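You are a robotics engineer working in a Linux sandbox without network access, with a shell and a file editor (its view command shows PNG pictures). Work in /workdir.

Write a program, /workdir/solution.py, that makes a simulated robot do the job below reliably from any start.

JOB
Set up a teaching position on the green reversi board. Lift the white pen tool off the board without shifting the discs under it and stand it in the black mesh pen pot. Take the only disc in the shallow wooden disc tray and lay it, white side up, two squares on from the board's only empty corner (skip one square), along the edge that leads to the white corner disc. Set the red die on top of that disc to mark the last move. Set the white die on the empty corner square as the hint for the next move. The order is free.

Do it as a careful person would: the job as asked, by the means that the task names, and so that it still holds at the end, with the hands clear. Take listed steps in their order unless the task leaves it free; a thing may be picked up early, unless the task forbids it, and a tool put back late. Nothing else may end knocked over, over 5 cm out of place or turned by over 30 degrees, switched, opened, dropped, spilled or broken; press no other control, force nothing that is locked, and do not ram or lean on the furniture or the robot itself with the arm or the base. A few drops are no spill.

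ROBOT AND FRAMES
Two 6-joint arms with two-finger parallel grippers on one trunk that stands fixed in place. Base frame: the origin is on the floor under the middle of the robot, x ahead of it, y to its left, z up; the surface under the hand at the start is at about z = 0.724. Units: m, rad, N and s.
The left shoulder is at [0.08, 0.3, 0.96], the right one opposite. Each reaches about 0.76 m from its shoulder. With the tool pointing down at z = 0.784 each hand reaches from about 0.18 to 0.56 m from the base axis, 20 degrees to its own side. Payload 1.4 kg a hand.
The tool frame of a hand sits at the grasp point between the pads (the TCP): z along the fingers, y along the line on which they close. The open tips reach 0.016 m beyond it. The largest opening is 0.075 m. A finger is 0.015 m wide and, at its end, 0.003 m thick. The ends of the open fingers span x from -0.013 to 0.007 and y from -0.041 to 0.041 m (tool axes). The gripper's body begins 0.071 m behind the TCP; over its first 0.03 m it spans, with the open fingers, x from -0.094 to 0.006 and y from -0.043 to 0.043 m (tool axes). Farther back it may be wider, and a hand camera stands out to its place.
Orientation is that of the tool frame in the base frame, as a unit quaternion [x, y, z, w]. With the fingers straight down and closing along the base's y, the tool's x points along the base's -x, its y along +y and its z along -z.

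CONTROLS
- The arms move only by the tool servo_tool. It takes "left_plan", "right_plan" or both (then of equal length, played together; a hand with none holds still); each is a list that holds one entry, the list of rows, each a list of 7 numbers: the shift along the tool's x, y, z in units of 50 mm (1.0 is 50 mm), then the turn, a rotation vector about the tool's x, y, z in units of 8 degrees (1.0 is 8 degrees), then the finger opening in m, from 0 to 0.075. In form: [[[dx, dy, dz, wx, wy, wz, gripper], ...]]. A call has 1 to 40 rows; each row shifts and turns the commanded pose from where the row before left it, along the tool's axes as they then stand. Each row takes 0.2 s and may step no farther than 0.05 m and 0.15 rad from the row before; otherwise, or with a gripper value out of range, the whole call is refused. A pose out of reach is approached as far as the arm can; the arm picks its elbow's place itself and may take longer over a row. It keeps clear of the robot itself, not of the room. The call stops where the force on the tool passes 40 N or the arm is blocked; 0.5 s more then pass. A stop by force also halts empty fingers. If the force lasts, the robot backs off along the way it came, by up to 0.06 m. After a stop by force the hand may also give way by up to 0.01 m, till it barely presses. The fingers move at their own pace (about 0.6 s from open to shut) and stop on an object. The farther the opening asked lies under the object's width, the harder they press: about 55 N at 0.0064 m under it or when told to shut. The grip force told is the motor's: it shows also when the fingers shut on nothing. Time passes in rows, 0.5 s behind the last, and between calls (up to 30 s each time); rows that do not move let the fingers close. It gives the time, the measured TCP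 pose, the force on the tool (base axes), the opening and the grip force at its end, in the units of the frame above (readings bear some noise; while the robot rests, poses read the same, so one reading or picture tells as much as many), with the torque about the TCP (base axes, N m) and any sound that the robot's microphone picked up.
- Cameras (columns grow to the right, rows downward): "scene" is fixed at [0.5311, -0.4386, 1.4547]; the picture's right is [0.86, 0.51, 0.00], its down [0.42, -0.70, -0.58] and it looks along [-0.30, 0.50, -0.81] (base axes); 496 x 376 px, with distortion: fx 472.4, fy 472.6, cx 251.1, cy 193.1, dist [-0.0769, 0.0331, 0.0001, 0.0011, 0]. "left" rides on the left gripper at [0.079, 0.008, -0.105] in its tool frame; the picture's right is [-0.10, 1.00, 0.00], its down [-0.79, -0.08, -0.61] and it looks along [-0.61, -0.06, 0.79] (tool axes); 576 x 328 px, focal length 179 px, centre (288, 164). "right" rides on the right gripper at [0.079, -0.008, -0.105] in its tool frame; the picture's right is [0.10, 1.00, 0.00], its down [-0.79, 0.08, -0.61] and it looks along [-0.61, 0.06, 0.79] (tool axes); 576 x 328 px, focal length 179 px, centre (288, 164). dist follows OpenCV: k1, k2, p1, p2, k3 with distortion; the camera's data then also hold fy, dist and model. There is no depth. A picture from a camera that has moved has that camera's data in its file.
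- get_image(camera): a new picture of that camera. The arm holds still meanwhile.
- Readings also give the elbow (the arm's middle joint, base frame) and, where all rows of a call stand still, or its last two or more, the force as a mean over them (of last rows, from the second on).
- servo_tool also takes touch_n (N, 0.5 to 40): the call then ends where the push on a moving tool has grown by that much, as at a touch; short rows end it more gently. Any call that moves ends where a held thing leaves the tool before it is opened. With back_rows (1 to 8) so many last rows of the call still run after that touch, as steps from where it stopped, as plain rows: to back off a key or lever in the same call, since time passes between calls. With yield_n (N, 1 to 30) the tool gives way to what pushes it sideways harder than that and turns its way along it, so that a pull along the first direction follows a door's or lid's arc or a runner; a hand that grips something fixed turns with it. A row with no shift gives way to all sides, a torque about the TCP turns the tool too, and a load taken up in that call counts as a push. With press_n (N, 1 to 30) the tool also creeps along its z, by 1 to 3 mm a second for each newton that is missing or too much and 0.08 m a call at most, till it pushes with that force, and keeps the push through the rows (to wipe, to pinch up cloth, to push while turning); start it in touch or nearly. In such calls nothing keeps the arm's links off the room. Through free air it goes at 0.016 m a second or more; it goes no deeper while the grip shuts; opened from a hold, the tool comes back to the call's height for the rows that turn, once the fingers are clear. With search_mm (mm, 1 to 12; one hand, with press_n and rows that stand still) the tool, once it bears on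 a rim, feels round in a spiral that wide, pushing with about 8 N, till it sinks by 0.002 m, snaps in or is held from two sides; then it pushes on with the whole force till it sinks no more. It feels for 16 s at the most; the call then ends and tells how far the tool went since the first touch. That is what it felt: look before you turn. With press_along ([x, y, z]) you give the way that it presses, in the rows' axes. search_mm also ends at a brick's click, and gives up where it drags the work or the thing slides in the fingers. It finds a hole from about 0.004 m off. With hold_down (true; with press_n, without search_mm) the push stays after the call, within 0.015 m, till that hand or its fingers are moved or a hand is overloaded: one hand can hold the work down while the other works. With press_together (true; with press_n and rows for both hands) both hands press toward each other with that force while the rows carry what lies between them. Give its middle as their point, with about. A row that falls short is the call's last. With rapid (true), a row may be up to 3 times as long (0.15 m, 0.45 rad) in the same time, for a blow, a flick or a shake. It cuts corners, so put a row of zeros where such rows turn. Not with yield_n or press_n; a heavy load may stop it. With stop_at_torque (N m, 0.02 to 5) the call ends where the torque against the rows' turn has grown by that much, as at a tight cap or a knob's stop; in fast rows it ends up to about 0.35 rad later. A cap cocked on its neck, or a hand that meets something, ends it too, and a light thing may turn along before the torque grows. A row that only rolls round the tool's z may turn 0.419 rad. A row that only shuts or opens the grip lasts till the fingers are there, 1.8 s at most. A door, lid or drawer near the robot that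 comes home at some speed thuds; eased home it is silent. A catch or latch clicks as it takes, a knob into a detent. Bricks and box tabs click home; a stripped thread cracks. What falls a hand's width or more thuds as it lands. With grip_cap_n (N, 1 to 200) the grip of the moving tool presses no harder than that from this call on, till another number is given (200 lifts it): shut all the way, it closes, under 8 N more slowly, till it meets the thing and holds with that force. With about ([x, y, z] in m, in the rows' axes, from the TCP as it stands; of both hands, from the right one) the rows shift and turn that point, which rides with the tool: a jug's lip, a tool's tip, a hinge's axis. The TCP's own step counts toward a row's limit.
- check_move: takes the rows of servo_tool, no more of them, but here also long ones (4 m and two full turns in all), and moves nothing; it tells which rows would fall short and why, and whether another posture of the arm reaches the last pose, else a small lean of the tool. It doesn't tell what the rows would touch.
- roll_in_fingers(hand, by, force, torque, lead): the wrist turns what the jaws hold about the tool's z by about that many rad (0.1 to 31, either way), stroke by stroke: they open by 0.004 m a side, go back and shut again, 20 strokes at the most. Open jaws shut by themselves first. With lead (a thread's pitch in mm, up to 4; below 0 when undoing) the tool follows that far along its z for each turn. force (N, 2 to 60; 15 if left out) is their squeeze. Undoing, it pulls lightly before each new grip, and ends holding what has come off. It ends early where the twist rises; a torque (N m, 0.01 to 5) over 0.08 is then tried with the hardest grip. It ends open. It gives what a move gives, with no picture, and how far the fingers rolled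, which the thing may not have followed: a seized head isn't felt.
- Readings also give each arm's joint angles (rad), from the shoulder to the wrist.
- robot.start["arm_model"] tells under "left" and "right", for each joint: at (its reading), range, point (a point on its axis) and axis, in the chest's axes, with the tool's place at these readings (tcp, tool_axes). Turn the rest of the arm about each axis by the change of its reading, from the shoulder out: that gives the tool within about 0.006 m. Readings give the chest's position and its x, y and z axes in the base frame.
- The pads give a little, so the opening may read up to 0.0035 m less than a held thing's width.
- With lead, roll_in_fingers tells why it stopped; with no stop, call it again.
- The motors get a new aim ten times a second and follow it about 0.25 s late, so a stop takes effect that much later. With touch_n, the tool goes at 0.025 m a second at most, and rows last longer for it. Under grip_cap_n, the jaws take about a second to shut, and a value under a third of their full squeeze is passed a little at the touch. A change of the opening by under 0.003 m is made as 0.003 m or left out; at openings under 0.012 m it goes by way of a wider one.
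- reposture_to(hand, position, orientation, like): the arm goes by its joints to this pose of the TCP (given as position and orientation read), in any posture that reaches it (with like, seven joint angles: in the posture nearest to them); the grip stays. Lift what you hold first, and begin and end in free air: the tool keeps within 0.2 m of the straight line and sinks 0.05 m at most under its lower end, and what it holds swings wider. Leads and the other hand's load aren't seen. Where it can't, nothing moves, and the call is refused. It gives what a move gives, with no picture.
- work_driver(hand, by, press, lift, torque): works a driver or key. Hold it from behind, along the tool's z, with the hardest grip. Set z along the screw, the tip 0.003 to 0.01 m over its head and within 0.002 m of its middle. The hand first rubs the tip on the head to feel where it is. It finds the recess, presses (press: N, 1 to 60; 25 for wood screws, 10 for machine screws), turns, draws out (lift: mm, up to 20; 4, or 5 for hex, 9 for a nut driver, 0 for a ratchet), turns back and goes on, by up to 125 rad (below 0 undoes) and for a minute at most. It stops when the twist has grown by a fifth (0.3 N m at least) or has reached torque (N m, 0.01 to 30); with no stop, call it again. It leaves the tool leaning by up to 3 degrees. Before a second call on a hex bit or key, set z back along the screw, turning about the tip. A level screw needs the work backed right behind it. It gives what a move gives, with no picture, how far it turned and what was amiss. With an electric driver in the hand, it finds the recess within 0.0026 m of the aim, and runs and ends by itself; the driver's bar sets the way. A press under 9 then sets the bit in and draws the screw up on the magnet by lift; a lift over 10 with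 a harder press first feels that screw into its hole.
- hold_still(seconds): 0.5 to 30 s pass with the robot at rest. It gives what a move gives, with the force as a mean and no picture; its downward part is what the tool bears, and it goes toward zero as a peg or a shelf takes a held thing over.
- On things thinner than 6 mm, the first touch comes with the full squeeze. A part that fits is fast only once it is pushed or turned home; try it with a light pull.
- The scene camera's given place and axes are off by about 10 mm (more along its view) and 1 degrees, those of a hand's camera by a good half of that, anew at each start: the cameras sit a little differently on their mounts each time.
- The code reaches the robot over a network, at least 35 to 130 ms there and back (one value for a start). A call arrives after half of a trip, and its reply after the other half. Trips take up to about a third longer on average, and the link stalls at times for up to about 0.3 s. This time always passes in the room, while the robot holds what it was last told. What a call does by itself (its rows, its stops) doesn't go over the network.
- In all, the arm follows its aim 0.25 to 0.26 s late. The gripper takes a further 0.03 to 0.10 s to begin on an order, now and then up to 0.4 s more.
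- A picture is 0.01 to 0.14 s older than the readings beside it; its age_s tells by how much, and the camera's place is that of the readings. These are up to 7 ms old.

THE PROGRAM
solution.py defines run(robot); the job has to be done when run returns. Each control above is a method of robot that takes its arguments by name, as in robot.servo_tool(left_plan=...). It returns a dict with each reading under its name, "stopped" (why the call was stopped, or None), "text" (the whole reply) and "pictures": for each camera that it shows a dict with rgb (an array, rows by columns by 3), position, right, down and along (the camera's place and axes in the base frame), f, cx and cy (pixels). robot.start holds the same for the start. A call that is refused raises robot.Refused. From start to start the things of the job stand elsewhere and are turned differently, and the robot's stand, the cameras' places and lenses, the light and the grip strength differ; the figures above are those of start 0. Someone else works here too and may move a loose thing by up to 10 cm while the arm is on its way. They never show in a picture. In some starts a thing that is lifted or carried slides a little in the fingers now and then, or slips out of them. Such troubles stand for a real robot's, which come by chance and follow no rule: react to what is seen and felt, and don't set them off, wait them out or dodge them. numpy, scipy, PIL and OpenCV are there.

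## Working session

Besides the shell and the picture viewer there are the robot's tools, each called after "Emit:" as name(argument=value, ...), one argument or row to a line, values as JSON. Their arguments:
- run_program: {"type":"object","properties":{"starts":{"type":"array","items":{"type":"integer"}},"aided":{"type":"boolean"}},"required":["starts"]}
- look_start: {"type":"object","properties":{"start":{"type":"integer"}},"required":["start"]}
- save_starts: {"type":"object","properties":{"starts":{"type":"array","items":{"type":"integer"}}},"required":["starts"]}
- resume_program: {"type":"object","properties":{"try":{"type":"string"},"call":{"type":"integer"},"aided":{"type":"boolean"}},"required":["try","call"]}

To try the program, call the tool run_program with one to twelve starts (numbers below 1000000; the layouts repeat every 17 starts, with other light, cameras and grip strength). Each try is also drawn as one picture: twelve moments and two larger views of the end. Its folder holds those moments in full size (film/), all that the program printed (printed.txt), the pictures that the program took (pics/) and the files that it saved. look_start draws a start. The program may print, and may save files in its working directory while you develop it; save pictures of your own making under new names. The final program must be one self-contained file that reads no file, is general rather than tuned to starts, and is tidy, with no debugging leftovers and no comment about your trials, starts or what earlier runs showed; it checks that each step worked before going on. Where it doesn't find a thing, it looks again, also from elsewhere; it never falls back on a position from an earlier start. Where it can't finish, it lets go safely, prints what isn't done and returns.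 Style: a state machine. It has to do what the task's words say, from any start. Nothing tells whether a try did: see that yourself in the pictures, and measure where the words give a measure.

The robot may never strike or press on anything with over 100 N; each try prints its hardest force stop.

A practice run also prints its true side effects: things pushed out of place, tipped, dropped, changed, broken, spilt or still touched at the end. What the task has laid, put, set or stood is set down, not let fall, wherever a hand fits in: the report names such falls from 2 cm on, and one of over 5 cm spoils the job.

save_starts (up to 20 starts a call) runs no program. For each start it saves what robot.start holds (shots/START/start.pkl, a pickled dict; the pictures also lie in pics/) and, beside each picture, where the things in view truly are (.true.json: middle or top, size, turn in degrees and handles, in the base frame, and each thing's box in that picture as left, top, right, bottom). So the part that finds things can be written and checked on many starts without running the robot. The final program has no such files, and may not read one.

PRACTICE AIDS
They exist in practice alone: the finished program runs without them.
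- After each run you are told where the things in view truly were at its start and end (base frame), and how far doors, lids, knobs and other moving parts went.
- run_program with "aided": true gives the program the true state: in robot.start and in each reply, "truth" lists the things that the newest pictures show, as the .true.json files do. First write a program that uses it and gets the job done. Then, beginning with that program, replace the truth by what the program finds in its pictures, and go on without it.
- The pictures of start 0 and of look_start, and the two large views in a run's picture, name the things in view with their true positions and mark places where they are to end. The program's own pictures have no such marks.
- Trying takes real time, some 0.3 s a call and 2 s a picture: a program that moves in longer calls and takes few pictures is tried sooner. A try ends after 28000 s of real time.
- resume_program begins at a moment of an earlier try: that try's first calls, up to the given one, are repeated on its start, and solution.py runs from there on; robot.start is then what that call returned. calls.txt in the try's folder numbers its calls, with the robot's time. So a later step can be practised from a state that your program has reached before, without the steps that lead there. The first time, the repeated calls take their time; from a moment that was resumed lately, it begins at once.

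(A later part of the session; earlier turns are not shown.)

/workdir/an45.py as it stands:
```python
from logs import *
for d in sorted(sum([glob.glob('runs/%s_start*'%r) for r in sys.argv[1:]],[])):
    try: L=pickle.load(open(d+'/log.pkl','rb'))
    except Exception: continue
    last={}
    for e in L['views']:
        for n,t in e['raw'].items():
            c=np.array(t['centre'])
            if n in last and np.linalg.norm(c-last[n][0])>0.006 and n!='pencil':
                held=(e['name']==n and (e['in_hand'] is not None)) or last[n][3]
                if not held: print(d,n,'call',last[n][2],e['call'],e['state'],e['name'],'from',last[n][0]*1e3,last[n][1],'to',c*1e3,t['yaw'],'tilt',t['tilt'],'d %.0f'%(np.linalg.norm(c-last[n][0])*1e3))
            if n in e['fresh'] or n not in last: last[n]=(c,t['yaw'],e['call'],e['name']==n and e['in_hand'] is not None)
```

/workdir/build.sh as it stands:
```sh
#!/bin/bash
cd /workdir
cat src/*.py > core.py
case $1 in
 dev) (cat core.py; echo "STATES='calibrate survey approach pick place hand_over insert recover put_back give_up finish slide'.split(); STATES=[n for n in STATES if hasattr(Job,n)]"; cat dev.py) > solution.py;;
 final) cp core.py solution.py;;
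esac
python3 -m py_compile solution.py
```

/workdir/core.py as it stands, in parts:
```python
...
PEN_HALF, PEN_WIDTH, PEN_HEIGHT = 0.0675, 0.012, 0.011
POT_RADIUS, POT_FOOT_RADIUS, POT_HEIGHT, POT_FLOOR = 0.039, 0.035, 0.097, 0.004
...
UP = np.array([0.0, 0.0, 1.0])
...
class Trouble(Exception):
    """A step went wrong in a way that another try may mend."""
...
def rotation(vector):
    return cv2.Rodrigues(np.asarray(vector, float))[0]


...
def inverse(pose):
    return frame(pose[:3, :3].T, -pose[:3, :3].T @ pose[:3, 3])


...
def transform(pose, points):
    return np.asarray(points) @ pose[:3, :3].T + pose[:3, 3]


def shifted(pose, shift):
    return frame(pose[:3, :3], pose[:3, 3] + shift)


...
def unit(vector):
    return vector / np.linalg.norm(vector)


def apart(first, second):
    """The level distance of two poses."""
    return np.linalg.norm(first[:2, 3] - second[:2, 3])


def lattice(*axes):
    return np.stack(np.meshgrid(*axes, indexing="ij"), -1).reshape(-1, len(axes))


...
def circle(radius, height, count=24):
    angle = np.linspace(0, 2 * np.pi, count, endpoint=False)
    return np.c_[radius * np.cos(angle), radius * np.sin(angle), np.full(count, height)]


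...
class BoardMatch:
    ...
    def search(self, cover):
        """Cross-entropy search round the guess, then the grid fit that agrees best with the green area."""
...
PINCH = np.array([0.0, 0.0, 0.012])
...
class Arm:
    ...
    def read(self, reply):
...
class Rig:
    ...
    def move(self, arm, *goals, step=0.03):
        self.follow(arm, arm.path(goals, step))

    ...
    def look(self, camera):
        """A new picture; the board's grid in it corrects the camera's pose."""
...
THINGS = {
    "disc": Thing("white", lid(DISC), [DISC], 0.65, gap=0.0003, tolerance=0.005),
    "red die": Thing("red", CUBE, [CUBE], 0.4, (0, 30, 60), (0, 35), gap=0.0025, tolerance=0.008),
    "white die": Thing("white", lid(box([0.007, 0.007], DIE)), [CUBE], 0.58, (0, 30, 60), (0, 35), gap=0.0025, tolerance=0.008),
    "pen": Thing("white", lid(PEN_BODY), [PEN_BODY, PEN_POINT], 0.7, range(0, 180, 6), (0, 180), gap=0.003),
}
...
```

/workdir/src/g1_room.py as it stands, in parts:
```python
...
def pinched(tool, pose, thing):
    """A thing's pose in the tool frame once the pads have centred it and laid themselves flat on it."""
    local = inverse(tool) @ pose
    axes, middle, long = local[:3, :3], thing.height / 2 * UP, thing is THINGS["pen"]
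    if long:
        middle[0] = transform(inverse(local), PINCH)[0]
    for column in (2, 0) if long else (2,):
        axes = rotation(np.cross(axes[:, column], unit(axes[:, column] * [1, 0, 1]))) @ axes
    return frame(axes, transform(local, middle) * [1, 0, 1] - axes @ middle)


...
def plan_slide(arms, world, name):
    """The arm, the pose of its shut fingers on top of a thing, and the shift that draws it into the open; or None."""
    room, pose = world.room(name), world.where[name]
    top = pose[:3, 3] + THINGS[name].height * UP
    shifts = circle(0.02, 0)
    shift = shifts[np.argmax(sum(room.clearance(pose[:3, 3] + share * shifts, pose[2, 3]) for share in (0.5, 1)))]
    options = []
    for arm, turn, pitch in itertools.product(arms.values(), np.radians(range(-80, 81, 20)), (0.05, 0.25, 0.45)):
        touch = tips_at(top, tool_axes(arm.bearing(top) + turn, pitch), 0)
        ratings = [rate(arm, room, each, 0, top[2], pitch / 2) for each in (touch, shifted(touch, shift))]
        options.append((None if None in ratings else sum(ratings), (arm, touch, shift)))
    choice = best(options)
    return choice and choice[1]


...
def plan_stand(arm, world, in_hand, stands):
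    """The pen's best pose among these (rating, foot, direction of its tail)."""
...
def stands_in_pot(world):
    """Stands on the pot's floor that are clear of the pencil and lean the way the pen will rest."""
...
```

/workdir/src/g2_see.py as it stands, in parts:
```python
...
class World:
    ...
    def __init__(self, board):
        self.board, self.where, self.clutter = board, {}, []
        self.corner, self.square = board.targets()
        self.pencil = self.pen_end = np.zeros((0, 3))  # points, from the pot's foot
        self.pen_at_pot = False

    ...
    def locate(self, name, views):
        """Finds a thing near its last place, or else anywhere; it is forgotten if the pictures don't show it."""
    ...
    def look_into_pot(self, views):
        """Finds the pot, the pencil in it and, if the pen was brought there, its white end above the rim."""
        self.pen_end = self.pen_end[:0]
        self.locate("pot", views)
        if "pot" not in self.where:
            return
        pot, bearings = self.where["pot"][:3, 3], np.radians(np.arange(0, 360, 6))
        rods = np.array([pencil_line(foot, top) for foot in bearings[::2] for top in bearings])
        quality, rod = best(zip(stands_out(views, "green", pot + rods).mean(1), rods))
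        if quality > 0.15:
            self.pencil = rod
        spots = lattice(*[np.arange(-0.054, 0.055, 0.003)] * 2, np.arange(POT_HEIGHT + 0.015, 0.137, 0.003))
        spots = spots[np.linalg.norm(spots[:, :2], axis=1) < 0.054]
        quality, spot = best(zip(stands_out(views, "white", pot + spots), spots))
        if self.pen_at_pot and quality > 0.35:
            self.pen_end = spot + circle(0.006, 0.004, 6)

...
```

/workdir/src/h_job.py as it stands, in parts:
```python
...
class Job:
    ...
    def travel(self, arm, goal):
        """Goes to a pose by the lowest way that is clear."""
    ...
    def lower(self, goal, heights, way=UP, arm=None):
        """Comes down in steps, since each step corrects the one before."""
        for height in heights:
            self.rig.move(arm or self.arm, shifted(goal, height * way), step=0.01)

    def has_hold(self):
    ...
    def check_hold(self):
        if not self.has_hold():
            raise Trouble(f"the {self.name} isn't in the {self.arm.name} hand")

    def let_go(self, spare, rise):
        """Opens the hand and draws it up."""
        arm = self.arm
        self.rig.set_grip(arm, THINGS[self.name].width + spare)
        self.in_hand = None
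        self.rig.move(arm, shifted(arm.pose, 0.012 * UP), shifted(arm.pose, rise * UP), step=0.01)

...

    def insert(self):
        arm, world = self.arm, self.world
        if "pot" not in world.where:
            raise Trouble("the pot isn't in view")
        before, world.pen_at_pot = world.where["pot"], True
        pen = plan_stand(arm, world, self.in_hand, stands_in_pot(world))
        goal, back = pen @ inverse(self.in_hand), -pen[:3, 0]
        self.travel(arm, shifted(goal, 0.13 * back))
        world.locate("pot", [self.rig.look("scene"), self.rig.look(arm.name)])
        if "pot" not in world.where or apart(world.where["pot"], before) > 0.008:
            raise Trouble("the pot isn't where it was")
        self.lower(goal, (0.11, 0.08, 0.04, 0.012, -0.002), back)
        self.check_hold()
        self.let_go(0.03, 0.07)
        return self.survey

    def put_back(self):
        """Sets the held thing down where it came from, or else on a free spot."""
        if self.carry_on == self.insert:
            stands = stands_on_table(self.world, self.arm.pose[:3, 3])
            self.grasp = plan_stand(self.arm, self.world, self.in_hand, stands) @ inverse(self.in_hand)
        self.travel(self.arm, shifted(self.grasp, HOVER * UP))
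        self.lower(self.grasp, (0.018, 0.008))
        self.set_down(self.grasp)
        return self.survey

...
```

```bash
cd /workdir && cat > an48.py <<'E'
import glob,re,numpy as np,collections
E=collections.defaultdict(list)
for f in glob.glob('runs/01[245]_start*/trace.txt'):
    st=''
    for l in open(f):
        if l.startswith('=='): st=l.split()[1]
        m=re.search(r'(\d+) rows to.*err \[(.*?)\]',l)
        if m:
            e=np.array(m[2].split(),float); E[st,int(m[1])<=6].append((np.linalg.norm(e),f[5:17],e))
for k,v in sorted(E.items()):
    v.sort(key=lambda t:-t[0]); print(k,len(v),'med %.1f'%np.median([t[0] for t in v]),[(round(float(t[0]),1),t[1]) for t in v[:7]])
E
python3 an48.py
```

```text
('approach', False) 101 med 3.1 [(5.7, '014_start120'), (5.5, '015_start118'), (5.5, '015_start118'), (5.3, '014_start119'), (5.0, '014_start122'), (5.0, '014_start120'), (4.7, '014_start121')]
('approach', True) 67 med 2.0 [(5.4, '014_start120'), (5.2, '014_start114'), (4.4, '014_start120'), (4.4, '014_start111'), (4.0, '015_start118'), (4.0, '012_start0/t'), (3.9, '014_start113')]
('calibrate', False) 444 med 2.4 [(7.6, '014_start123'), (6.6, '014_start118'), (6.6, '014_start118'), (6.4, '014_start116'), (6.4, '014_start118'), (6.3, '014_start123'), (6.3, '014_start120')]
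('calibrate', True) 2 med 2.2 [(2.2, '014_start120'), (2.1, '014_start123')]
('finish', False) 17 med 3.3 [(7.3, '014_start114'), (6.1, '014_start113'), (5.2, '014_start119'), (4.7, '014_start112'), (4.7, '012_start0/t'), (4.2, '014_start111'), (4.1, '015_start110')]
('hand_over', False) 48 med 3.0 [(6.4, '012_start0/t'), (5.7, '014_start113'), (5.0, '014_start121'), (4.9, '014_start114'), (4.8, '014_start117'), (4.7, '012_start3/t'), (4.6, '012_start100')]
('hand_over', True) 98 med 1.6 [(8.0, '014_start116'), (6.7, '012_start3/t'), (6.2, '014_start119'), (5.9, '014_start121'), (5.9, '014_start122'), (5.8, '014_start112'), (5.0, '012_start100')]
('insert', False) 33 med 2.3 [(7.0, '014_start122'), (5.0, '014_start120'), (4.0, '012_start3/t'), (3.8, '014_start123'), (3.6, '014_start113'), (3.6, '014_start121'), (3.6, '014_start119')]
('insert', True) 80 med 1.7 [(26.0, '015_start118'), (15.4, '015_start110'), (12.0, '015_start110'), (9.9, '015_start110'), (7.8, '012_start0/t'), (7.0, '014_start122'), (6.0, '014_start120')]
('pick', True) 283 med 1.7 [(7.9, '014_start116'), (7.9, '014_start114'), (7.3, '015_start118'), (7.1, '015_start110'), (7.1, '015_start118'), (6.7, '014_start120'), (6.3, '012_start3/t')]
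('place', False) 48 med 2.4 [(4.3, '012_start3/t'), (3.9, '012_start3/t'), (3.8, '014_start114'), (3.8, '014_start117'), (3.8, '015_start118'), (3.8, '014_start114'), (3.8, '015_start118')]
('place', True) 253 med 2.0 [(8.8, '014_start122'), (7.8, '014_start114'), (7.4, '014_start123'), (7.3, '014_start122'), (6.9, '014_start114'), (6.6, '014_start122'), (6.5, '014_start113')]
('recover', False) 8 med 2.4 [(5.0, '014_start120'), (4.2, '014_start120'), (3.2, '014_start120'), (2.6, '014_start112'), (2.3, '014_start120'), (2.0, '014_start112'), (1.9, '014_start112')]
('recover', True) 6 med 2.6 [(6.2, '015_start118'), (4.1, '014_start112'), (3.3, '014_start114'), (2.0, '012_start0/t'), (2.0, '015_start110'), (1.3, '014_start112')]
('slide', False) 1 med 7.6 [(7.6, '015_start110')]
('slide', True) 4 med 3.4 [(5.5, '015_start110'), (3.5, '015_start110'), (3.4, '015_start110'), (1.9, '015_start110')]
('survey', False) 389 med 2.8 [(7.0, '012_start0/t'), (6.2, '015_start118'), (6.0, '012_start0/t'), (5.9, '014_start123'), (5.7, '014_start122'), (5.5, '014_start123'), (5.5, '014_start117')]
```

```bash
cd /workdir && cat > an49.py <<'E'
import glob,re,numpy as np,collections
for f in sorted(glob.glob('runs/01[245]_start*/trace.txt')):
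    st=''; L=open(f).read().split('\n'); k0=0
    for k,l in enumerate(L):
        if l.startswith('=='): st=l; k0=k
        m=re.search(r'(\d+) rows to.*err \[(.*?)\]',l)
        if m and st.split()[1] in('pick','place'):
            e=np.array(m[2].split(),float)
            if np.linalg.norm(e)>6: print(f[5:17],st[3:18],k-k0,l[:120])
E
python3 an49.py; sed -n '/== pick white/,/== survey/p' runs/014_start122/trace.txt | cut -c1-150;  sed -n '/== pick red/,/== survey/p' runs/014_start114/trace.txt | cut -c1-150
```

```text
012_start3/t pick red die cp 4    [76] t159 left 6 rows to [590.1 190.8 778.2] err [-3.6  1.9 -4.8] F [-0.1 -1.1 -1.6] open 15.5
014_start113 place red die c 10    [87] t182 left 5 rows to [393.9 -48.4 811. ] err [-0.7  4.6 -4.5] F [ 2.1 -2.  -2.4] open 28.4
014_start114 place disc cpu  10    [58] t124 left 5 rows to [493.5 -26.5 791.2] err [-2.3  0.7 -6.5] F [-0.9  0.8 -2.1] open 46.2
014_start114 place red die c 10    [87] t170 left 5 rows to [490.2 -29.5 797.2] err [-2.7  2.5 -6.9] F [ 0.  -0.5 -1.9] open 28.1
014_start114 pick white die  4    [117] t223 left 6 rows to [577.3  64.1 767.1] err [-0.9  0.3 -7.8] F [ 0.4 -0.4 -2.7] open 15.4
014_start116 pick disc cpu 1 4    [45] t108 right 6 rows to [390.6 149.9 779.7] err [-1.7 -3.  -7.1] F [-1.4 -0.2 -2.5] open 33.2
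014_start120 pick red die cp 4    [77] t159 left 6 rows to [547.3  62.5 789.5] err [-3.1  1.7 -5.7] F [ 0.1  0.1 -1.9] open 15.4
014_start122 place disc cpu  12    [64] t134 left 5 rows to [485.2 -47.9 801.6] err [-3.6  3.5 -7.2] F [ 2.9 -1.8 -1.7] open 46.2
014_start122 place white die 7    [116] t222 left 1 rows to [406.  -51.9 775.5] err [ 0.1 -1.1  6.5] F [ 2.2 -1.3  5.7] open 15.0
014_start122 place white die 8    [118] t225 left 5 rows to [403.  -48.7 802.5] err [-1.6  2.  -6.8] F [ 0.2  0.4 -2.7] open 28.0
014_start123 place disc cpu  10    [63] t136 left 5 rows to [491.7   3.9 793.4] err [-3.1  3.6 -5.7] F [ 0.3 -0.6 -2.1] open 46.2
015_start110 pick red die cp 4    [185] t348 left 6 rows to [535.3  44.4 764.7] err [-2.9  0.5 -6.5] F [-0.4 -0.1 -2.3] open 15.4
015_start118 pick disc cpu 1 4    [60] t134 right 6 rows to [408.6 139.1 763.3] err [-1.7 -2.8 -6.5] F [-0.3  1.  -2.5] open 33.2
015_start118 pick red die cp 4    [88] t179 left 6 rows to [570.4  76.8 761.9] err [-4.2  1.5 -4.2] F [-0.2 -0.5 -2.9] open 15.4
015_start118 pick white die  4    [115] t222 left 6 rows to [531.1 -17.5 760. ] err [-2.4  2.  -6.4] F [ 0.1  0.5 -2.5] open 15.4
== pick white die cpu 19 call 104
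   [105] t204 left 2 rows to [515.2 131.7 758.2] err [-0.7  0.   0.3] F [-3.6  1.   1.5] open 32.5
   [106] t205 left 1 rows to [518.5 131.  753.6] err [ 2.1 -0.9  2.2] F [ 0.4 -1.   2.5] open 32.5
   [107] t207 left 1 rows to [516.  132.3 746.3] err [-0.3  0.3 -0.8] F [-0.5 -0.5  2.6] open 32.5
   [109] t210 left 6 rows to [513.6 132.5 782.8] err [-2.6  0.5 -3.9] F [ 0.7  0.9 -1.7] open 15.5
== place white die cpu 19 call 109
   [110] t216 left 22 rows to [410.  -47.6 813. ] err [1.5 0.8 2.5] F [-2.8  2.1 -0.8] open 15.0
   [111] look left fit True true in tool [ 3.9 -0.8 16.5] tilt 3 held [ 0.5  0.  11.5]
   [112] t218 left 3 rows to [405.5 -49.6 788.9] err [-0.5  1.3  0.9] F [-0.1 -0.7  1.2] open 15.0
   [113] look left fit True true in tool [ 3.8 -0.4 16.3] tilt 4 held [ 0.5  0.  11.5]
   [114] t219 left 2 rows to [405.3 -51.8 778.9] err [-0.5 -0.6  0.9] F [-0.2  1.4  1.7] open 15.0
   [115] t220 left 1 rows to [405.9 -52.1 776.2] err [-0.  -1.1  3.2] F [-0.4  0.9  3.6] open 15.0
   [116] t222 left 1 rows to [406.  -51.9 775.5] err [ 0.1 -1.1  6.5] F [ 2.2 -1.3  5.7] open 15.0
   [118] t225 left 5 rows to [403.  -48.7 802.5] err [-1.6  2.  -6.8] F [ 0.2  0.4 -2.7] open 28.0
== survey white die cpu 20 call 118
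== pick red die cpu 14 call 71
   [72] t149 left 2 rows to [561.  165.4 746.1] err [ 1.  -0.4 -1.1] F [1.4 0.1 1.3] open 32.2
   [73] t150 left 1 rows to [558.5 166.7 738.3] err [-1.3  0.5 -1.4] F [-4.2  1.7  1. ] open 32.2
   [74] t152 left 1 rows to [560.1 165.8 737.8] err [0.1 0.  1.8] F [-2.9  0.6  2.2] open 32.2
   [76] t156 left 6 rows to [558.7 166.4 771.7] err [-1.   0.4 -3.2] F [-0.7  0.4 -3. ] open 15.4
== place red die cpu 14 call 76
   [77] t158 left 9 rows to [494.9 -28.2 810.9] err [-0.3  1.1  3.6] F [-6.3  4.   0. ] open 15.0
   [78] look left fit True true in tool [ 2.6 -0.6 17.1] tilt 1 held [ 1.9  0.  13.5]
   [79] t160 left 3 rows to [496.1 -31.8 787.7] err [2.7 0.2 2. ] F [-3.4  2.4  1.3] open 15.0
   [80] look left fit True true in tool [ 1.8 -0.4 17. ] tilt 1 held [ 1.9  0.  13.5]
   [81] t162 left 2 rows to [492.1 -31.3 771.9] err [-1.5  0.8 -3.1] F [-3.4  2.   1.1] open 15.0
   [82] t163 left 1 rows to [492.5 -32.1 770.4] err [-0.5  0.2  0.6] F [-5.4  2.9  1.2] open 15.0
   [83] t164 left 1 rows to [495.5 -34.1 770.3] err [ 2.  -1.9  3.5] F [-0.6  1.1  1.9] open 15.0
   [84] t165 left 1 rows to [495.5 -34.1 769.9] err [ 2.2 -2.   2.9] F [-0.5  0.6  3. ] open 15.0
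   [85] t166 left 1 rows to [495.5 -33.8 769.9] err [ 2.2 -1.8  2.8] F [-2.7  2.6  2.2] open 15.0
   [87] t170 left 5 rows to [490.2 -29.5 797.2] err [-2.7  2.5 -6.9] F [ 0.  -0.5 -1.9] open 28.1
== survey red die cpu 15 call 87
```

```bash
cd /workdir && python3 - <<'E'
p='src/g1_room.py'; s=open(p).read()
s=s.replace('''    axes, middle, long = local[:3, :3], thing.height / 2 * UP, thing is THINGS["pen"]
    if long:
        middle[0] = transform(inverse(local), PINCH)[0]
    for column in (2, 0) if long else (2,):
        axes = rotation(np.cross(axes[:, column], unit(axes[:, column] * [1, 0, 1]))) @ axes
''','''    middle, axis = thing.height / 2 * UP, local[:3, 2]
    if thing is THINGS["pen"]:
        middle[0], axis = transform(inverse(local), PINCH)[0], local[:3, 0]
    axes = rotation(np.cross(axis, unit(axis * [1, 0, 1]))) @ local[:3, :3]
''')
s=s.replace("shifts = circle(0.02, 0)","shifts = circle(0.028, 0)")
open(p,'w').write(s)

p='src/h_job.py'; s=open(p).read()
s=s.replace('''        for height in heights:
            self.rig.move(arm or self.arm, shifted(goal, height * way), step=0.01)
''','''        arm = arm or self.arm
        for height in heights:
            stop = shifted(goal, height * way)
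            self.rig.move(arm, stop, step=0.01)
            if np.linalg.norm((arm.pose - stop)[:3, 3]) > 0.01:
                raise Trouble(f"something is in the {arm.name} hand's way")
''')
a=s.index("    def insert(self):"); b=s.index("    def put_back")
s=s[:a]+'''    def insert(self):
        """Dips the pen's point into the middle of the pot's mouth, then stands it beside the pencil."""
        arm, world = self.arm, self.world
        if "pot" not in world.where:
            raise Trouble("the pot isn't in view")
        pot = world.where["pot"]
        pen = plan_stand(arm, world, self.in_hand, stands_in_pot(world))
        goal, back = pen @ inverse(self.in_hand), -pen[:3, 0]
        at_mouth = transform(pen, [PEN_HALF - POT_HEIGHT, 0, PEN_HEIGHT / 2])
        centred = shifted(goal, (pot[:3, 3] - at_mouth) * [0.8, 0.8, 0])
        self.travel(arm, shifted(centred, 0.13 * back))
        world.locate("pot", [self.rig.look("scene"), self.rig.look(arm.name)])
        if "pot" not in world.where or apart(world.where["pot"], pot) > 0.012:
            raise Trouble("the pot isn't where it was")
        self.lower(centred, (0.11, 0.095, 0.08), back)
        world.pen_brought_to = pot
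        self.lower(goal, (0.065, 0.04, 0.012, -0.002), back)
        self.check_hold()
        self.let_go(0.03, 0.07)
        return self.survey

'''+s[b:]
open(p,'w').write(s)

p='src/g2_see.py'; s=open(p).read()
s=s.replace("self.pen_at_pot = False","self.pen_brought_to = None  # the pot's pose at that time")
s=s.replace('''        spots = lattice(*[np.arange(-0.054''','''        if self.pen_brought_to is None or apart(self.where["pot"], self.pen_brought_to) > 0.11:
            return
        spots = lattice(*[np.arange(-0.054''')
s=s.replace("if self.pen_at_pot and quality > 0.35:","if quality > 0.35:")
open(p,'w').write(s)
E
./build.sh dev; grep -n "end 0" runs/01[245]_start*/trace.txt | grep "pen ?" | sed 's/:.*end/ end/' | cut -c1-60
```

```text
runs/012_start0/trace.txt end 0.68 off [np.float64(0.9), np.
runs/012_start100/trace.txt end 0.69 off [np.float64(0.6), n
runs/012_start3/trace.txt end 0.73 off [np.float64(1.9), np.
runs/014_start111/trace.txt end 0.88 off [3.1, 1.4, 0.6]
runs/014_start112/trace.txt end 0.76 off [0.5, 2.4, 3.8]
runs/014_start113/trace.txt end 0.82 off [3.1, 1.5, 2.8]
runs/014_start114/trace.txt end 0.74 off [3.0, 5.9, 0.6]
runs/014_start116/trace.txt end 0.71 off [0.8, 0.5, 1.2]
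runs/014_start117/trace.txt end 0.66 off [0.9, 2.3, 1.9]
runs/014_start119/trace.txt end 0.45 off [1.1, 1.7, 2.8]
runs/014_start120/trace.txt end 0.23 off [1.7, 0.9, 2.0]
runs/014_start120/trace.txt end 0.72 off [1.4, 1.7, 1.8]
runs/014_start121/trace.txt end 0.77 off [1.2, 3.8, 1.9]
runs/014_start122/trace.txt end 0.75 off [3.8, 0.8, 2.0]
runs/014_start123/trace.txt end 0.74 off [2.8, 4.1, 1.7]
runs/015_start110/trace.txt end 0.81 off [167.8, 185.6, 1.7]
runs/015_start110/trace.txt end 0.81 off [2.8, 148.5, 1.8]
runs/015_start110/trace.txt end 0.81 off [2.5, 2.6, 1.7]
```

Emit:
run_program(
  starts=[110,118,124,125,126,127,128,129],
  aided=true,
)

```text
start 110: the program ran to its end; ended at 452 s after 235 calls; force stops 0; side effects: none; picture: runs/016_start110/film.png
truly, at the start (base frame, m): pen tool middle [0.419, -0.211, 0.76], turned -90.0 degrees; pen pot top [0.48, 0.29, 0.728], turned -90.0 degrees; reversi disc middle [0.39, 0.15, 0.733], turned -90.0 degrees; board square a six top [0.457, -0.043, 0.748], turned -90.0 degrees; dice middle [0.559, 0.058, 0.732], turned 116.0 degrees; dice middle [0.511, 0.206, 0.732], turned -166.0 degrees; board square a eight top [0.373, -0.043, 0.748], turned -90.0 degrees; reversi disc middle [0.372, -0.129, 0.751], turned 78.0 degrees; reversi disc middle [0.415, -0.083, 0.751], turned 179.0 degrees; reversi disc middle [0.413, -0.126, 0.751], turned -70.0 degrees; reversi disc middle [0.371, -0.168, 0.751], turned -171.0 degrees; reversi disc middle [0.414, -0.17, 0.751], turned 41.0 degrees; reversi disc middle [0.457, -0.126, 0.751], turned 142.0 degrees; reversi disc middle [0.374, -0.21, 0.751], turned -60.0 degrees; reversi disc middle [0.415, -0.209, 0.751], turned 115.0 degrees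; reversi disc middle [0.461, -0.168, 0.751], turned -144.0 degrees
truly, at the end (base frame, m): pen tool middle [0.479, 0.293, 0.788], turned 30.0 degrees; pen pot top [0.48, 0.29, 0.728], turned -90.0 degrees; reversi disc middle [0.456, -0.043, 0.751], turned -154.0 degrees; board square a six top [0.457, -0.043, 0.748], turned -90.0 degrees; dice middle [0.453, -0.041, 0.762], turned 46.0 degrees; dice middle [0.372, -0.045, 0.756], turned 129.0 degrees; board square a eight top [0.373, -0.043, 0.748], turned -90.0 degrees; reversi disc middle [0.375, -0.339, 0.751], turned 88.0 degrees; reversi disc middle [0.374, -0.294, 0.751], turned 51.0 degrees; reversi disc middle [0.416, -0.339, 0.751], turned -77.0 degrees; reversi disc middle [0.371, -0.253, 0.751], turned -23.0 degrees; reversi disc middle [0.415, -0.297, 0.751], turned 14.0 degrees; reversi disc middle [0.46, -0.337, 0.751], turned -114.0 degrees; reversi disc middle [0.417, -0.251, 0.751], turned -134.0 degrees; reversi disc middle [0.374, -0.21, 0.751], turned -60.0 degrees; reversi disc middle [0.457, -0.295, 0.751], turned -97.0 degrees
truly, parts that move: bell plunger slides from 0 (shut) to 5 (open) mm: -0 at the start, -0 to -0 on the way, -0 at the end
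Trouble: the red die isn't where it was.
Trouble: something is in the left hand's way.
Trouble: something is in the left hand's way.
Trouble: something is in the left hand's way.
The position is set up.

start 118: the program ran to its end; ended at 350 s after 184 calls; force stops 0; side effects: none; picture: runs/016_start118/film.png
truly, at the start (base frame, m): pen tool middle [0.419, -0.261, 0.76], turned -90.0 degrees; pen pot top [0.48, 0.24, 0.728], turned -90.0 degrees; reversi disc middle [0.39, 0.1, 0.733], turned -90.0 degrees; board square a six top [0.457, -0.093, 0.748], turned -90.0 degrees; dice middle [0.554, 0.083, 0.732], turned -1.0 degrees; dice middle [0.513, -0.014, 0.732], turned 160.0 degrees; board square a eight top [0.373, -0.093, 0.748], turned -90.0 degrees; reversi disc middle [0.372, -0.179, 0.751], turned 78.0 degrees; reversi disc middle [0.415, -0.133, 0.751], turned 179.0 degrees; reversi disc middle [0.371, -0.218, 0.751], turned -171.0 degrees; reversi disc middle [0.413, -0.177, 0.751], turned -70.0 degrees; disc tray middle [0.39, 0.1, 0.733], turned -90.0 degrees; reversi disc middle [0.414, -0.22, 0.751], turned 41.0 degrees; reversi disc middle [0.374, -0.26, 0.751], turned -60.0 degrees; reversi disc middle [0.457, -0.176, 0.751], turned 142.0 degrees; reversi disc middle [0.415, -0.259, 0.751], turned 115.0 degrees
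truly, at the end (base frame, m): pen tool middle [0.479, 0.245, 0.788], turned 16.0 degrees; pen pot top [0.48, 0.24, 0.728], turned -90.0 degrees; reversi disc middle [0.458, -0.092, 0.751], turned -45.0 degrees; board square a six top [0.457, -0.093, 0.748], turned -90.0 degrees; dice middle [0.461, -0.093, 0.762], turned 24.0 degrees; dice middle [0.373, -0.094, 0.756], turned 70.0 degrees; board square a eight top [0.373, -0.093, 0.748], turned -90.0 degrees; reversi disc middle [0.375, -0.389, 0.751], turned 88.0 degrees; reversi disc middle [0.373, -0.344, 0.751], turned 51.0 degrees; reversi disc middle [0.371, -0.303, 0.751], turned -23.0 degrees; reversi disc middle [0.374, -0.26, 0.751], turned -60.0 degrees; reversi disc middle [0.416, -0.39, 0.751], turned -77.0 degrees; reversi disc middle [0.415, -0.347, 0.751], turned 14.0 degrees; reversi disc middle [0.417, -0.301, 0.751], turned -134.0 degrees; reversi disc middle [0.371, -0.218, 0.751], turned -171.0 degrees; reversi disc middle [0.415, -0.259, 0.751], turned 115.0 degrees
truly, parts that move: tablet power key slides from 0 (shut) to 1 (open) mm: -0 at the start, -0 to -0 on the way, -0 at the end; tablet volume plus key slides from 0 (shut) to 1 (open) mm: -0 at the start, -0 to -0 on the way, -0 at the end
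Trouble: the red die isn't where it was.
The position is set up.

start 124: the program ran to its end; ended at 330 s after 168 calls; force stops 0; side effects: none; picture: runs/016_start124/film.png
truly, at the start (base frame, m): pen tool middle [0.469, -0.211, 0.76], turned -90.0 degrees; pen pot top [0.53, 0.29, 0.728], turned -90.0 degrees; reversi disc middle [0.44, 0.15, 0.733], turned -90.0 degrees; board square a six top [0.507, -0.043, 0.748], turned -90.0 degrees; dice middle [0.421, 0.031, 0.732], turned -73.0 degrees; dice middle [0.521, 0.155, 0.732], turned 110.0 degrees; board square a eight top [0.423, -0.043, 0.748], turned -90.0 degrees; disc tray middle [0.44, 0.15, 0.733], turned -90.0 degrees; pencil middle [0.547, 0.29, 0.801], turned -90.0 degrees; pen pot middle [0.53, 0.29, 0.773], turned -90.0 degrees; reversi disc middle [0.425, -0.339, 0.751], turned 88.0 degrees; reversi disc middle [0.423, -0.294, 0.751], turned 51.0 degrees; reversi disc middle [0.466, -0.34, 0.751], turned -77.0 degrees; reversi disc middle [0.421, -0.253, 0.751], turned -23.0 degrees; reversi disc middle [0.465, -0.297, 0.751], turned 14.0 degrees; hand gel cap middle [0.658, 0.17, 0.805], turned -70.0 degrees
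truly, at the end (base frame, m): pen tool middle [0.528, 0.284, 0.788], turned -20.0 degrees; pen pot top [0.53, 0.29, 0.728], turned -90.0 degrees; reversi disc middle [0.507, -0.044, 0.751], turned -20.0 degrees; board square a six top [0.507, -0.043, 0.748], turned -90.0 degrees; dice middle [0.506, -0.043, 0.762], turned -35.0 degrees; dice middle [0.424, -0.042, 0.756], turned 110.0 degrees; board square a eight top [0.423, -0.043, 0.748], turned -90.0 degrees; reversi disc middle [0.425, -0.339, 0.751], turned 88.0 degrees; reversi disc middle [0.423, -0.294, 0.751], turned 51.0 degrees; reversi disc middle [0.466, -0.34, 0.751], turned -77.0 degrees; reversi disc middle [0.421, -0.253, 0.751], turned -23.0 degrees; reversi disc middle [0.465, -0.297, 0.751], turned 14.0 degrees; reversi disc middle [0.424, -0.21, 0.751], turned -60.0 degrees; reversi disc middle [0.467, -0.251, 0.751], turned -134.0 degrees; reversi disc middle [0.51, -0.337, 0.751], turned -114.0 degrees; pencil middle [0.546, 0.292, 0.801], turned -92.0 degrees
The position is set up.

start 125: the program ran to its end; ended at 337 s after 177 calls; force stops 0; side effects: none; picture: runs/016_start125/film.png
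truly, at the start (base frame, m): pen tool middle [0.369, -0.211, 0.76], turned -90.0 degrees; pen pot top [0.43, 0.29, 0.728], turned -90.0 degrees; reversi disc middle [0.34, 0.15, 0.733], turned -90.0 degrees; board square a six top [0.407, -0.043, 0.748], turned -90.0 degrees; dice middle [0.443, 0.162, 0.732], turned -69.0 degrees; dice middle [0.486, 0.134, 0.732], turned 9.0 degrees; board square a eight top [0.323, -0.043, 0.748], turned -90.0 degrees; reversi disc middle [0.365, -0.083, 0.751], turned 179.0 degrees; reversi disc middle [0.322, -0.129, 0.751], turned 78.0 degrees; pencil middle [0.447, 0.29, 0.801], turned -90.0 degrees; reversi disc middle [0.363, -0.127, 0.751], turned -70.0 degrees; pen pot middle [0.43, 0.29, 0.773], turned -90.0 degrees; reversi disc middle [0.407, -0.126, 0.751], turned 142.0 degrees; reversi disc middle [0.321, -0.168, 0.751], turned -171.0 degrees; reversi disc middle [0.364, -0.17, 0.751], turned 41.0 degrees; reversi disc middle [0.452, -0.085, 0.751], turned -80.0 degrees
truly, at the end (base frame, m): pen tool middle [0.43, 0.291, 0.788], turned 33.0 degrees; pen pot top [0.43, 0.29, 0.728], turned -90.0 degrees; reversi disc middle [0.407, -0.043, 0.751], turned -155.0 degrees; board square a six top [0.407, -0.043, 0.748], turned -90.0 degrees; dice middle [0.407, -0.045, 0.762], turned -135.0 degrees; dice middle [0.324, -0.047, 0.756], turned -53.0 degrees; board square a eight top [0.323, -0.043, 0.748], turned -90.0 degrees; reversi disc middle [0.325, -0.339, 0.751], turned 88.0 degrees; reversi disc middle [0.323, -0.294, 0.751], turned 51.0 degrees; reversi disc middle [0.366, -0.34, 0.751], turned -77.0 degrees; reversi disc middle [0.365, -0.297, 0.751], turned 14.0 degrees; reversi disc middle [0.321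, -0.253, 0.751], turned -23.0 degrees; reversi disc middle [0.41, -0.337, 0.751], turned -114.0 degrees; pencil middle [0.445, 0.276, 0.802], turned -98.0 degrees; reversi disc middle [0.407, -0.295, 0.751], turned -97.0 degrees; reversi disc middle [0.367, -0.251, 0.751], turned -134.0 degrees
Trouble: the white die isn't where it was.
The position is set up.

start 126: the program ran to its end; ended at 345 s after 181 calls; force stops 0; side effects: none; picture: runs/016_start126/film.png
truly, at the start (base frame, m): pen tool middle [0.419, -0.261, 0.76], turned -90.0 degrees; pen pot top [0.48, 0.24, 0.728], turned -90.0 degrees; reversi disc middle [0.39, 0.1, 0.733], turned -90.0 degrees; board square a six top [0.457, -0.093, 0.748], turned -90.0 degrees; dice middle [0.384, -0.006, 0.732], turned -67.0 degrees; dice middle [0.477, -0.018, 0.732], turned -12.0 degrees; board square a eight top [0.373, -0.093, 0.748], turned -90.0 degrees; reversi disc middle [0.372, -0.179, 0.751], turned 78.0 degrees; disc tray middle [0.39, 0.1, 0.733], turned -90.0 degrees; reversi disc middle [0.371, -0.218, 0.751], turned -171.0 degrees; reversi disc middle [0.413, -0.177, 0.751], turned -70.0 degrees; reversi disc middle [0.415, -0.133, 0.751], turned 179.0 degrees; reversi disc middle [0.374, -0.26, 0.751], turned -60.0 degrees; reversi disc middle [0.414, -0.22, 0.751], turned 41.0 degrees; pencil middle [0.497, 0.24, 0.801], turned -90.0 degrees; reversi disc middle [0.415, -0.259, 0.751], turned 115.0 degrees
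truly, at the end (base frame, m): pen tool middle [0.475, 0.239, 0.785], turned 43.0 degrees; pen pot top [0.48, 0.24, 0.728], turned -90.0 degrees; reversi disc middle [0.455, -0.093, 0.751], turned -97.0 degrees; board square a six top [0.457, -0.093, 0.748], turned -90.0 degrees; dice middle [0.455, -0.095, 0.762], turned -153.0 degrees; dice middle [0.372, -0.094, 0.756], turned 23.0 degrees; board square a eight top [0.373, -0.093, 0.748], turned -90.0 degrees; reversi disc middle [0.375, -0.389, 0.751], turned 88.0 degrees; reversi disc middle [0.373, -0.344, 0.751], turned 51.0 degrees; reversi disc middle [0.371, -0.303, 0.751], turned -23.0 degrees; reversi disc middle [0.416, -0.39, 0.751], turned -77.0 degrees; reversi disc middle [0.415, -0.347, 0.751], turned 14.0 degrees; reversi disc middle [0.374, -0.26, 0.751], turned -60.0 degrees; reversi disc middle [0.417, -0.301, 0.751], turned -134.0 degrees; reversi disc middle [0.414, -0.259, 0.751], turned 115.0 degrees; reversi disc middle [0.371, -0.218, 0.751], turned -171.0 degrees
Trouble: the disc isn't where it was.
The position is set up.

start 127: the program ran to its end; ended at 353 s after 188 calls; force stops 0; side effects: none; picture: runs/016_start127/film.png
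truly, at the start (base frame, m): pen tool middle [0.419, -0.211, 0.76], turned -90.0 degrees; pen pot top [0.48, 0.29, 0.728], turned -90.0 degrees; reversi disc middle [0.39, 0.15, 0.733], turned -90.0 degrees; board square a six top [0.457, -0.043, 0.748], turned -90.0 degrees; dice middle [0.559, 0.058, 0.732], turned 116.0 degrees; dice middle [0.511, 0.206, 0.732], turned -166.0 degrees; board square a eight top [0.373, -0.043, 0.748], turned -90.0 degrees; pencil middle [0.497, 0.29, 0.801], turned -90.0 degrees; disc tray middle [0.39, 0.15, 0.733], turned -90.0 degrees; pen pot middle [0.48, 0.29, 0.773], turned -90.0 degrees; reversi disc middle [0.372, -0.129, 0.751], turned 78.0 degrees; reversi disc middle [0.371, -0.168, 0.751], turned -171.0 degrees; reversi disc middle [0.415, -0.083, 0.751], turned 179.0 degrees; reversi disc middle [0.413, -0.127, 0.751], turned -70.0 degrees; reversi disc middle [0.414, -0.17, 0.751], turned 41.0 degrees; reversi disc middle [0.374, -0.21, 0.751], turned -60.0 degrees
truly, at the end (base frame, m): pen tool middle [0.474, 0.29, 0.785], turned 34.0 degrees; pen pot top [0.48, 0.29, 0.728], turned -90.0 degrees; reversi disc middle [0.457, -0.043, 0.751], turned -151.0 degrees; board square a six top [0.457, -0.043, 0.748], turned -90.0 degrees; dice middle [0.456, -0.043, 0.762], turned 138.0 degrees; dice middle [0.372, -0.042, 0.756], turned -167.0 degrees; board square a eight top [0.373, -0.043, 0.748], turned -90.0 degrees; reversi disc middle [0.375, -0.339, 0.751], turned 88.0 degrees; reversi disc middle [0.373, -0.294, 0.751], turned 51.0 degrees; reversi disc middle [0.416, -0.34, 0.751], turned -77.0 degrees; reversi disc middle [0.371, -0.253, 0.751], turned -23.0 degrees; reversi disc middle [0.415,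 -0.297, 0.751], turned 14.0 degrees; reversi disc middle [0.417, -0.254, 0.751], turned -133.0 degrees; reversi disc middle [0.374, -0.211, 0.751], turned -60.0 degrees; reversi disc middle [0.46, -0.337, 0.751], turned -114.0 degrees; reversi disc middle [0.457, -0.295, 0.751], turned -97.0 degrees
truly, parts that move: tablet power key slides from 0 (shut) to 1 (open) mm: -0 at the start, -0 to -0 on the way, -0 at the end
Trouble: the right arm stopped (stopped in row 6 (right hand): the held thing left the tool; the commanded pose is now the measured one).
The position is set up.

start 128: the program ran to its end; ended at 318 s after 165 calls; force stops 0; side effects: none; picture: runs/016_start128/film.png
truly, at the start (base frame, m): pen tool middle [0.369, -0.211, 0.76], turned -90.0 degrees; pen pot top [0.43, 0.29, 0.728], turned -90.0 degrees; reversi disc middle [0.34, 0.15, 0.733], turned -90.0 degrees; board square a six top [0.407, -0.043, 0.748], turned -90.0 degrees; dice middle [0.49, 0.048, 0.732], turned -94.0 degrees; dice middle [0.424, 0.053, 0.732], turned -132.0 degrees; board square a eight top [0.323, -0.043, 0.748], turned -90.0 degrees; pencil middle [0.447, 0.29, 0.801], turned -90.0 degrees; pen pot middle [0.43, 0.29, 0.773], turned -90.0 degrees; reversi disc middle [0.364, -0.17, 0.751], turned 41.0 degrees; reversi disc middle [0.363, -0.127, 0.751], turned -70.0 degrees; reversi disc middle [0.411, -0.168, 0.751], turned -144.0 degrees; reversi disc middle [0.321, -0.168, 0.751], turned -171.0 degrees; reversi disc middle [0.365, -0.209, 0.751], turned 115.0 degrees; reversi disc middle [0.407, -0.126, 0.751], turned 142.0 degrees; reversi disc middle [0.322, -0.129, 0.751], turned 78.0 degrees
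truly, at the end (base frame, m): pen tool middle [0.439, 0.298, 0.786], turned 141.0 degrees; pen pot top [0.43, 0.29, 0.728], turned -90.0 degrees; reversi disc middle [0.406, -0.044, 0.751], turned -136.0 degrees; board square a six top [0.407, -0.043, 0.748], turned -90.0 degrees; dice middle [0.405, -0.045, 0.762], turned -135.0 degrees; dice middle [0.323, -0.044, 0.756], turned -155.0 degrees; board square a eight top [0.323, -0.043, 0.748], turned -90.0 degrees; reversi disc middle [0.325, -0.339, 0.751], turned 88.0 degrees; reversi disc middle [0.323, -0.294, 0.751], turned 51.0 degrees; reversi disc middle [0.366, -0.34, 0.751], turned -77.0 degrees; reversi disc middle [0.365, -0.297, 0.751], turned 14.0 degrees; reversi disc middle [0.321, -0.253, 0.751], turned -23.0 degrees; reversi disc middle [0.41, -0.337, 0.751], turned -114.0 degrees; pencil middle [0.439, 0.272, 0.802], turned -94.0 degrees; reversi disc middle [0.407, -0.295, 0.751], turned -97.0 degrees; reversi disc middle [0.367, -0.251, 0.751], turned -134.0 degrees
The position is set up.

start 129: the program ran to its end; ended at 313 s after 167 calls; force stops 0; side effects: none; picture: runs/016_start129/film.png
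truly, at the start (base frame, m): pen tool middle [0.419, -0.211, 0.76], turned -90.0 degrees; pen pot top [0.48, 0.29, 0.728], turned -90.0 degrees; reversi disc middle [0.39, 0.15, 0.733], turned -90.0 degrees; board square a six top [0.457, -0.043, 0.748], turned -90.0 degrees; dice middle [0.523, 0.18, 0.732], turned -104.0 degrees; dice middle [0.511, 0.22, 0.732], turned -159.0 degrees; board square a eight top [0.373, -0.043, 0.748], turned -90.0 degrees; reversi disc middle [0.375, -0.339, 0.751], turned 88.0 degrees; reversi disc middle [0.416, -0.339, 0.751], turned -77.0 degrees; reversi disc middle [0.46, -0.337, 0.751], turned -114.0 degrees; reversi disc middle [0.374, -0.294, 0.751], turned 51.0 degrees; reversi disc middle [0.415, -0.297, 0.751], turned 14.0 degrees; reversi disc middle [0.5, -0.338, 0.751], turned -151.0 degrees; reversi disc middle [0.457, -0.295, 0.751], turned -97.0 degrees; pencil middle [0.497, 0.29, 0.801], turned -90.0 degrees; reversi disc middle [0.371, -0.253, 0.751], turned -23.0 degrees
truly, at the end (base frame, m): pen tool middle [0.48, 0.291, 0.788], turned 45.0 degrees; pen pot top [0.48, 0.29, 0.728], turned -90.0 degrees; reversi disc middle [0.457, -0.041, 0.751], turned -18.0 degrees; board square a six top [0.457, -0.043, 0.748], turned -90.0 degrees; dice middle [0.455, -0.04, 0.762], turned -131.0 degrees; dice middle [0.371, -0.039, 0.756], turned 133.0 degrees; board square a eight top [0.373, -0.043, 0.748], turned -90.0 degrees; reversi disc middle [0.375, -0.339, 0.751], turned 88.0 degrees; reversi disc middle [0.374, -0.294, 0.751], turned 51.0 degrees; reversi disc middle [0.416, -0.339, 0.751], turned -77.0 degrees; reversi disc middle [0.371, -0.253, 0.751], turned -23.0 degrees; reversi disc middle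 [0.415, -0.297, 0.751], turned 14.0 degrees; reversi disc middle [0.417, -0.251, 0.751], turned -134.0 degrees; reversi disc middle [0.46, -0.337, 0.751], turned -114.0 degrees; reversi disc middle [0.374, -0.21, 0.751], turned -60.0 degrees; reversi disc middle [0.457, -0.295, 0.751], turned -97.0 degrees
The position is set up.
```

```bash
cd /workdir && python3 an45.py 016; sed -n '/red die isn/,/== approach pen/p' runs/016_start110/trace.txt | grep -v "look scene\|look left fit True$" | cut -c1-230 | head -90
```

```text
runs/016_start110 red die call 66 69 approach red die from [559.  58. 732.] 116.0 to [642.  87. 732.] 105.0 tilt 0 d 88
runs/016_start118 red die call 69 72 approach red die from [554.  83. 732.] -1.0 to [489.  17. 732.] -4.0 tilt 0 d 93
runs/016_start125 white die call 91 94 approach white die from [486. 134. 732.] 9.0 to [463. 224. 732.] 9.0 tilt 0 d 93
runs/016_start126 disc call 37 40 approach disc from [390. 100. 733.] -90.0 to [392.  45. 733.] -91.0 tilt 0 d 55
Trouble: the red die isn't where it was.
== recover red die cpu 14 call 69
   [70] t150 left 5 rows to [535.8  46.  817.8] err [-0.5  1.  -3. ] F [-1.3  0.2 -1.5] open 32.4
== survey red die cpu 14 call 70
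   [71] t155 left 18 rows to [261.9 383.8 976.6] err [-0.7 -1.5  4.2] F [ 0.9 -0.1 -2.1] open 32.4
   [73] t158 left 8 rows to [388.7 319.5 950.3] err [-1.3  0.5 -2.4] F [-3.6 -0.3 -1.2] open 32.4
   [75] t161 left 8 rows to [419.3 167.1 950.9] err [ 1.3 -2.2 -1.4] F [-4.4  1.3 -2.8] open 32.4
   [77] t164 left 7 rows to [293.3 106.5 953.9] err [2.9 0.8 1.7] F [ 2.8 -0.8  1.4] open 32.4
   [78] recognise 4 tray e[0.1 0.5 0. ] pot e[-2.2  1.8  0. ] bottle [590.7 153.4 712.4] red die e[2.3 0.5 0. ] pen e[-2.6  0.7  0.3] disc e[ 0.4 -1.1 -0. ] white die e[ 0.9 -0.1  0. ] end 0.00 off [1.3, 231.4, 286.0]
== approach red die cpu 17 call 78
   [79] t170 left 16 rows to [613.5  67.2 778.4] err [-2.3  1.1  2.4] F [-7.4  2.8  1.7] open 32.4
   [81] look left fit True true in tool [ 28.2 -10.6  50.7] tilt 0
   [81] fit red die q 0.83 moved [-0.5 -0.8 22.3]
   [83] t180 left 21 rows to [620.8  71.2 785.9] err [ 4.3 -0.2  8.8] F [-0.5 -0.8  3.9] open 32.4
   [85] look left fit True true in tool [ 36.  -26.8  48.7] tilt 0
   [85] fit red die q 0.76 moved [-1.1  0.4  9.5]
   [87] t184 left 3 rows to [630.2  67.9 785.5] err [14.3 -5.2 23.6] F [-6.5  3.   6.9] open 32.2
Trouble: something is in the left hand's way.
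== recover red die cpu 19 call 87
   [89] t187 left 5 rows to [626.5  69.  820.9] err [ -3.8   0.9 -13.7] F [ 2.8 -1.6 -2.2] open 32.4
== survey red die cpu 19 call 89
   [90] t193 left 22 rows to [265.4 385.7 977.3] err [2.4 1.1 4.8] F [2.  0.5 1.3] open 32.4
   [92] t196 left 8 rows to [388.1 315.2 950.1] err [-2.  -3.3 -2.4] F [-4.2 -0.8 -1. ] open 32.4
   [94] t198 left 7 rows to [417.8 171.3 950.1] err [-0.2  2.  -2.2] F [-4.7  1.6 -1.4] open 32.4
   [96] t201 left 7 rows to [291.8 105.4 956.2] err [ 1.4 -0.3  4.1] F [ 2.1  0.2 -0.4] open 32.4
   [97] recognise 4 tray e[-0.1  0.9  0. ] pot e[-2.5  1.9  0. ] bottle [591.  153.7 712.4] red die e[-0.4  2.1  0. ] pen e[-2.4  1.2  0.3] disc e[ 0.6 -0.9  0. ] white die e[0.9 0.1 0. ] end 0.00 off [1.0, 229.8, 286.2]
== approach white die cpu 21 call 97
   [98] t207 left 14 rows to [486.2 183.8 774.2] err [-1.   1.4 -2.1] F [-4.4  1.4  0.6] open 32.4
   [100] look left fit False true in tool [ 21.3 -12.   48.8] tilt 0
   [100] fit white die q 0.93 moved [ 1.1 -0.5  1.8]
   [101] t210 left 2 rows to [488.9 185.7 757.9] err [-0.5  0.8 -2.3] F [-3.6  2.2  0.6] open 32.4
   [102] look left fit False true in tool [15.7 -8.1 33.8] tilt 0
   [102] fit white die q 0.94 moved [-0.3  0.  -5. ]
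== pick white die cpu 22 call 102
   [103] t212 left 2 rows to [488.4 186.3 745. ] err [-0.5  0.6 -2. ] F [0.3 0.1 1.1] open 32.4
   [104] t213 left 1 rows to [487.5 186.8 742.3] err [-1.5  0.6  1.7] F [-2.8  0.4  1.7] open 32.4
   [105] t214 left 1 rows to [489.5 184.3 736.2] err [ 0.9 -0.8  0.1] F [-3.6  2.1  1.8] open 32.4
   [107] t218 left 6 rows to [487.6 185.5 777.3] err [-1.2  0.2  1.6] F [ 0.8  0.2 -2.2] open 15.6
== place white die cpu 22 call 107
   [108] t222 left 12 rows to [352.8 -53.1 802.1] err [0.7 1.9 0.9] F [-3.3  3.9  1.8] open 15.6
   [109] look left fit True true in tool [ 4.7  0.2 12.6] tilt 2 held [ 6.1  0.  15.7]
   [110] t224 left 3 rows to [352.9 -57.8 778.8] err [ 2.  -1.4 -0.6] F [0.7 0.5 1.5] open 15.6
   [111] look left fit True true in tool [ 4.7  0.3 11.9] tilt 1 held [ 6.1  0.  15.7]
   [112] t225 left 2 rows to [350.9 -56.8 768.6] err [ 0.1 -0.5 -0.3] F [ 1.  -0.1  2.6] open 15.6
   [113] t226 left 1 rows to [349.7 -55.3 762.9] err [-1.1  0.9 -1. ] F [ 1.8 -1.3  0.8] open 15.6
   [114] t228 left 1 rows to [347.9 -55.5 758. ] err [-1.3  2.2 -2.3] F [-2.3  1.6  1.8] open 15.6
   [115] t229 left 1 rows to [350.3 -58.3 760.8] err [ 0.3 -1.7 -0. ] F [-0.2 -0.8 -1.6] open 15.6
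   [116] t230 left 1 rows to [351.  -57.2 760.7] err [ 0.2 -0.8 -0.3] F [-0.4 -0.9 -2.6] open 15.6
   [118] t233 left 5 rows to [351.7 -57.9 801.1] err [ 0.2 -0.1 -0.4] F [ 0.3 -0.8 -2.3] open 28.6
== survey white die cpu 23 call 118
   [119] t238 left 18 rows to [262.9 383.7 975.4] err [ 0.3 -1.8  3.2] F [-2.4 -1.5 -1.8] open 28.6
   [121] t241 left 8 rows to [387.6 320.6 951.3] err [-2.6  1.5 -1.5] F [-3.4  0.5 -2.1] open 28.6
   [123] t244 left 8 rows to [419.5 169.8 949.8] err [ 1.4  0.6 -2.6] F [-2.6  1.2 -0.2] open 28.6
   [125] t247 left 7 rows to [293.2 102.  958. ] err [ 2.8 -3.5  5.9] F [ 3.5 -1.8  2. ] open 28.6
   [126] recognise 4 tray e[0.1 0.8 0. ] pot e[-2.3  1.6  0. ] bottle [590.8 153.6 712.4] red die e[-0.6  1.6  0. ] pen e[-2.4  0.6  0.3] disc e[ 0.6 -1.1 -0. ] white die e[ 1.  -0.7  0. ] end 0.00 off [1.1, 229.5, 2.7]
== approach pen cpu 25 call 126
```

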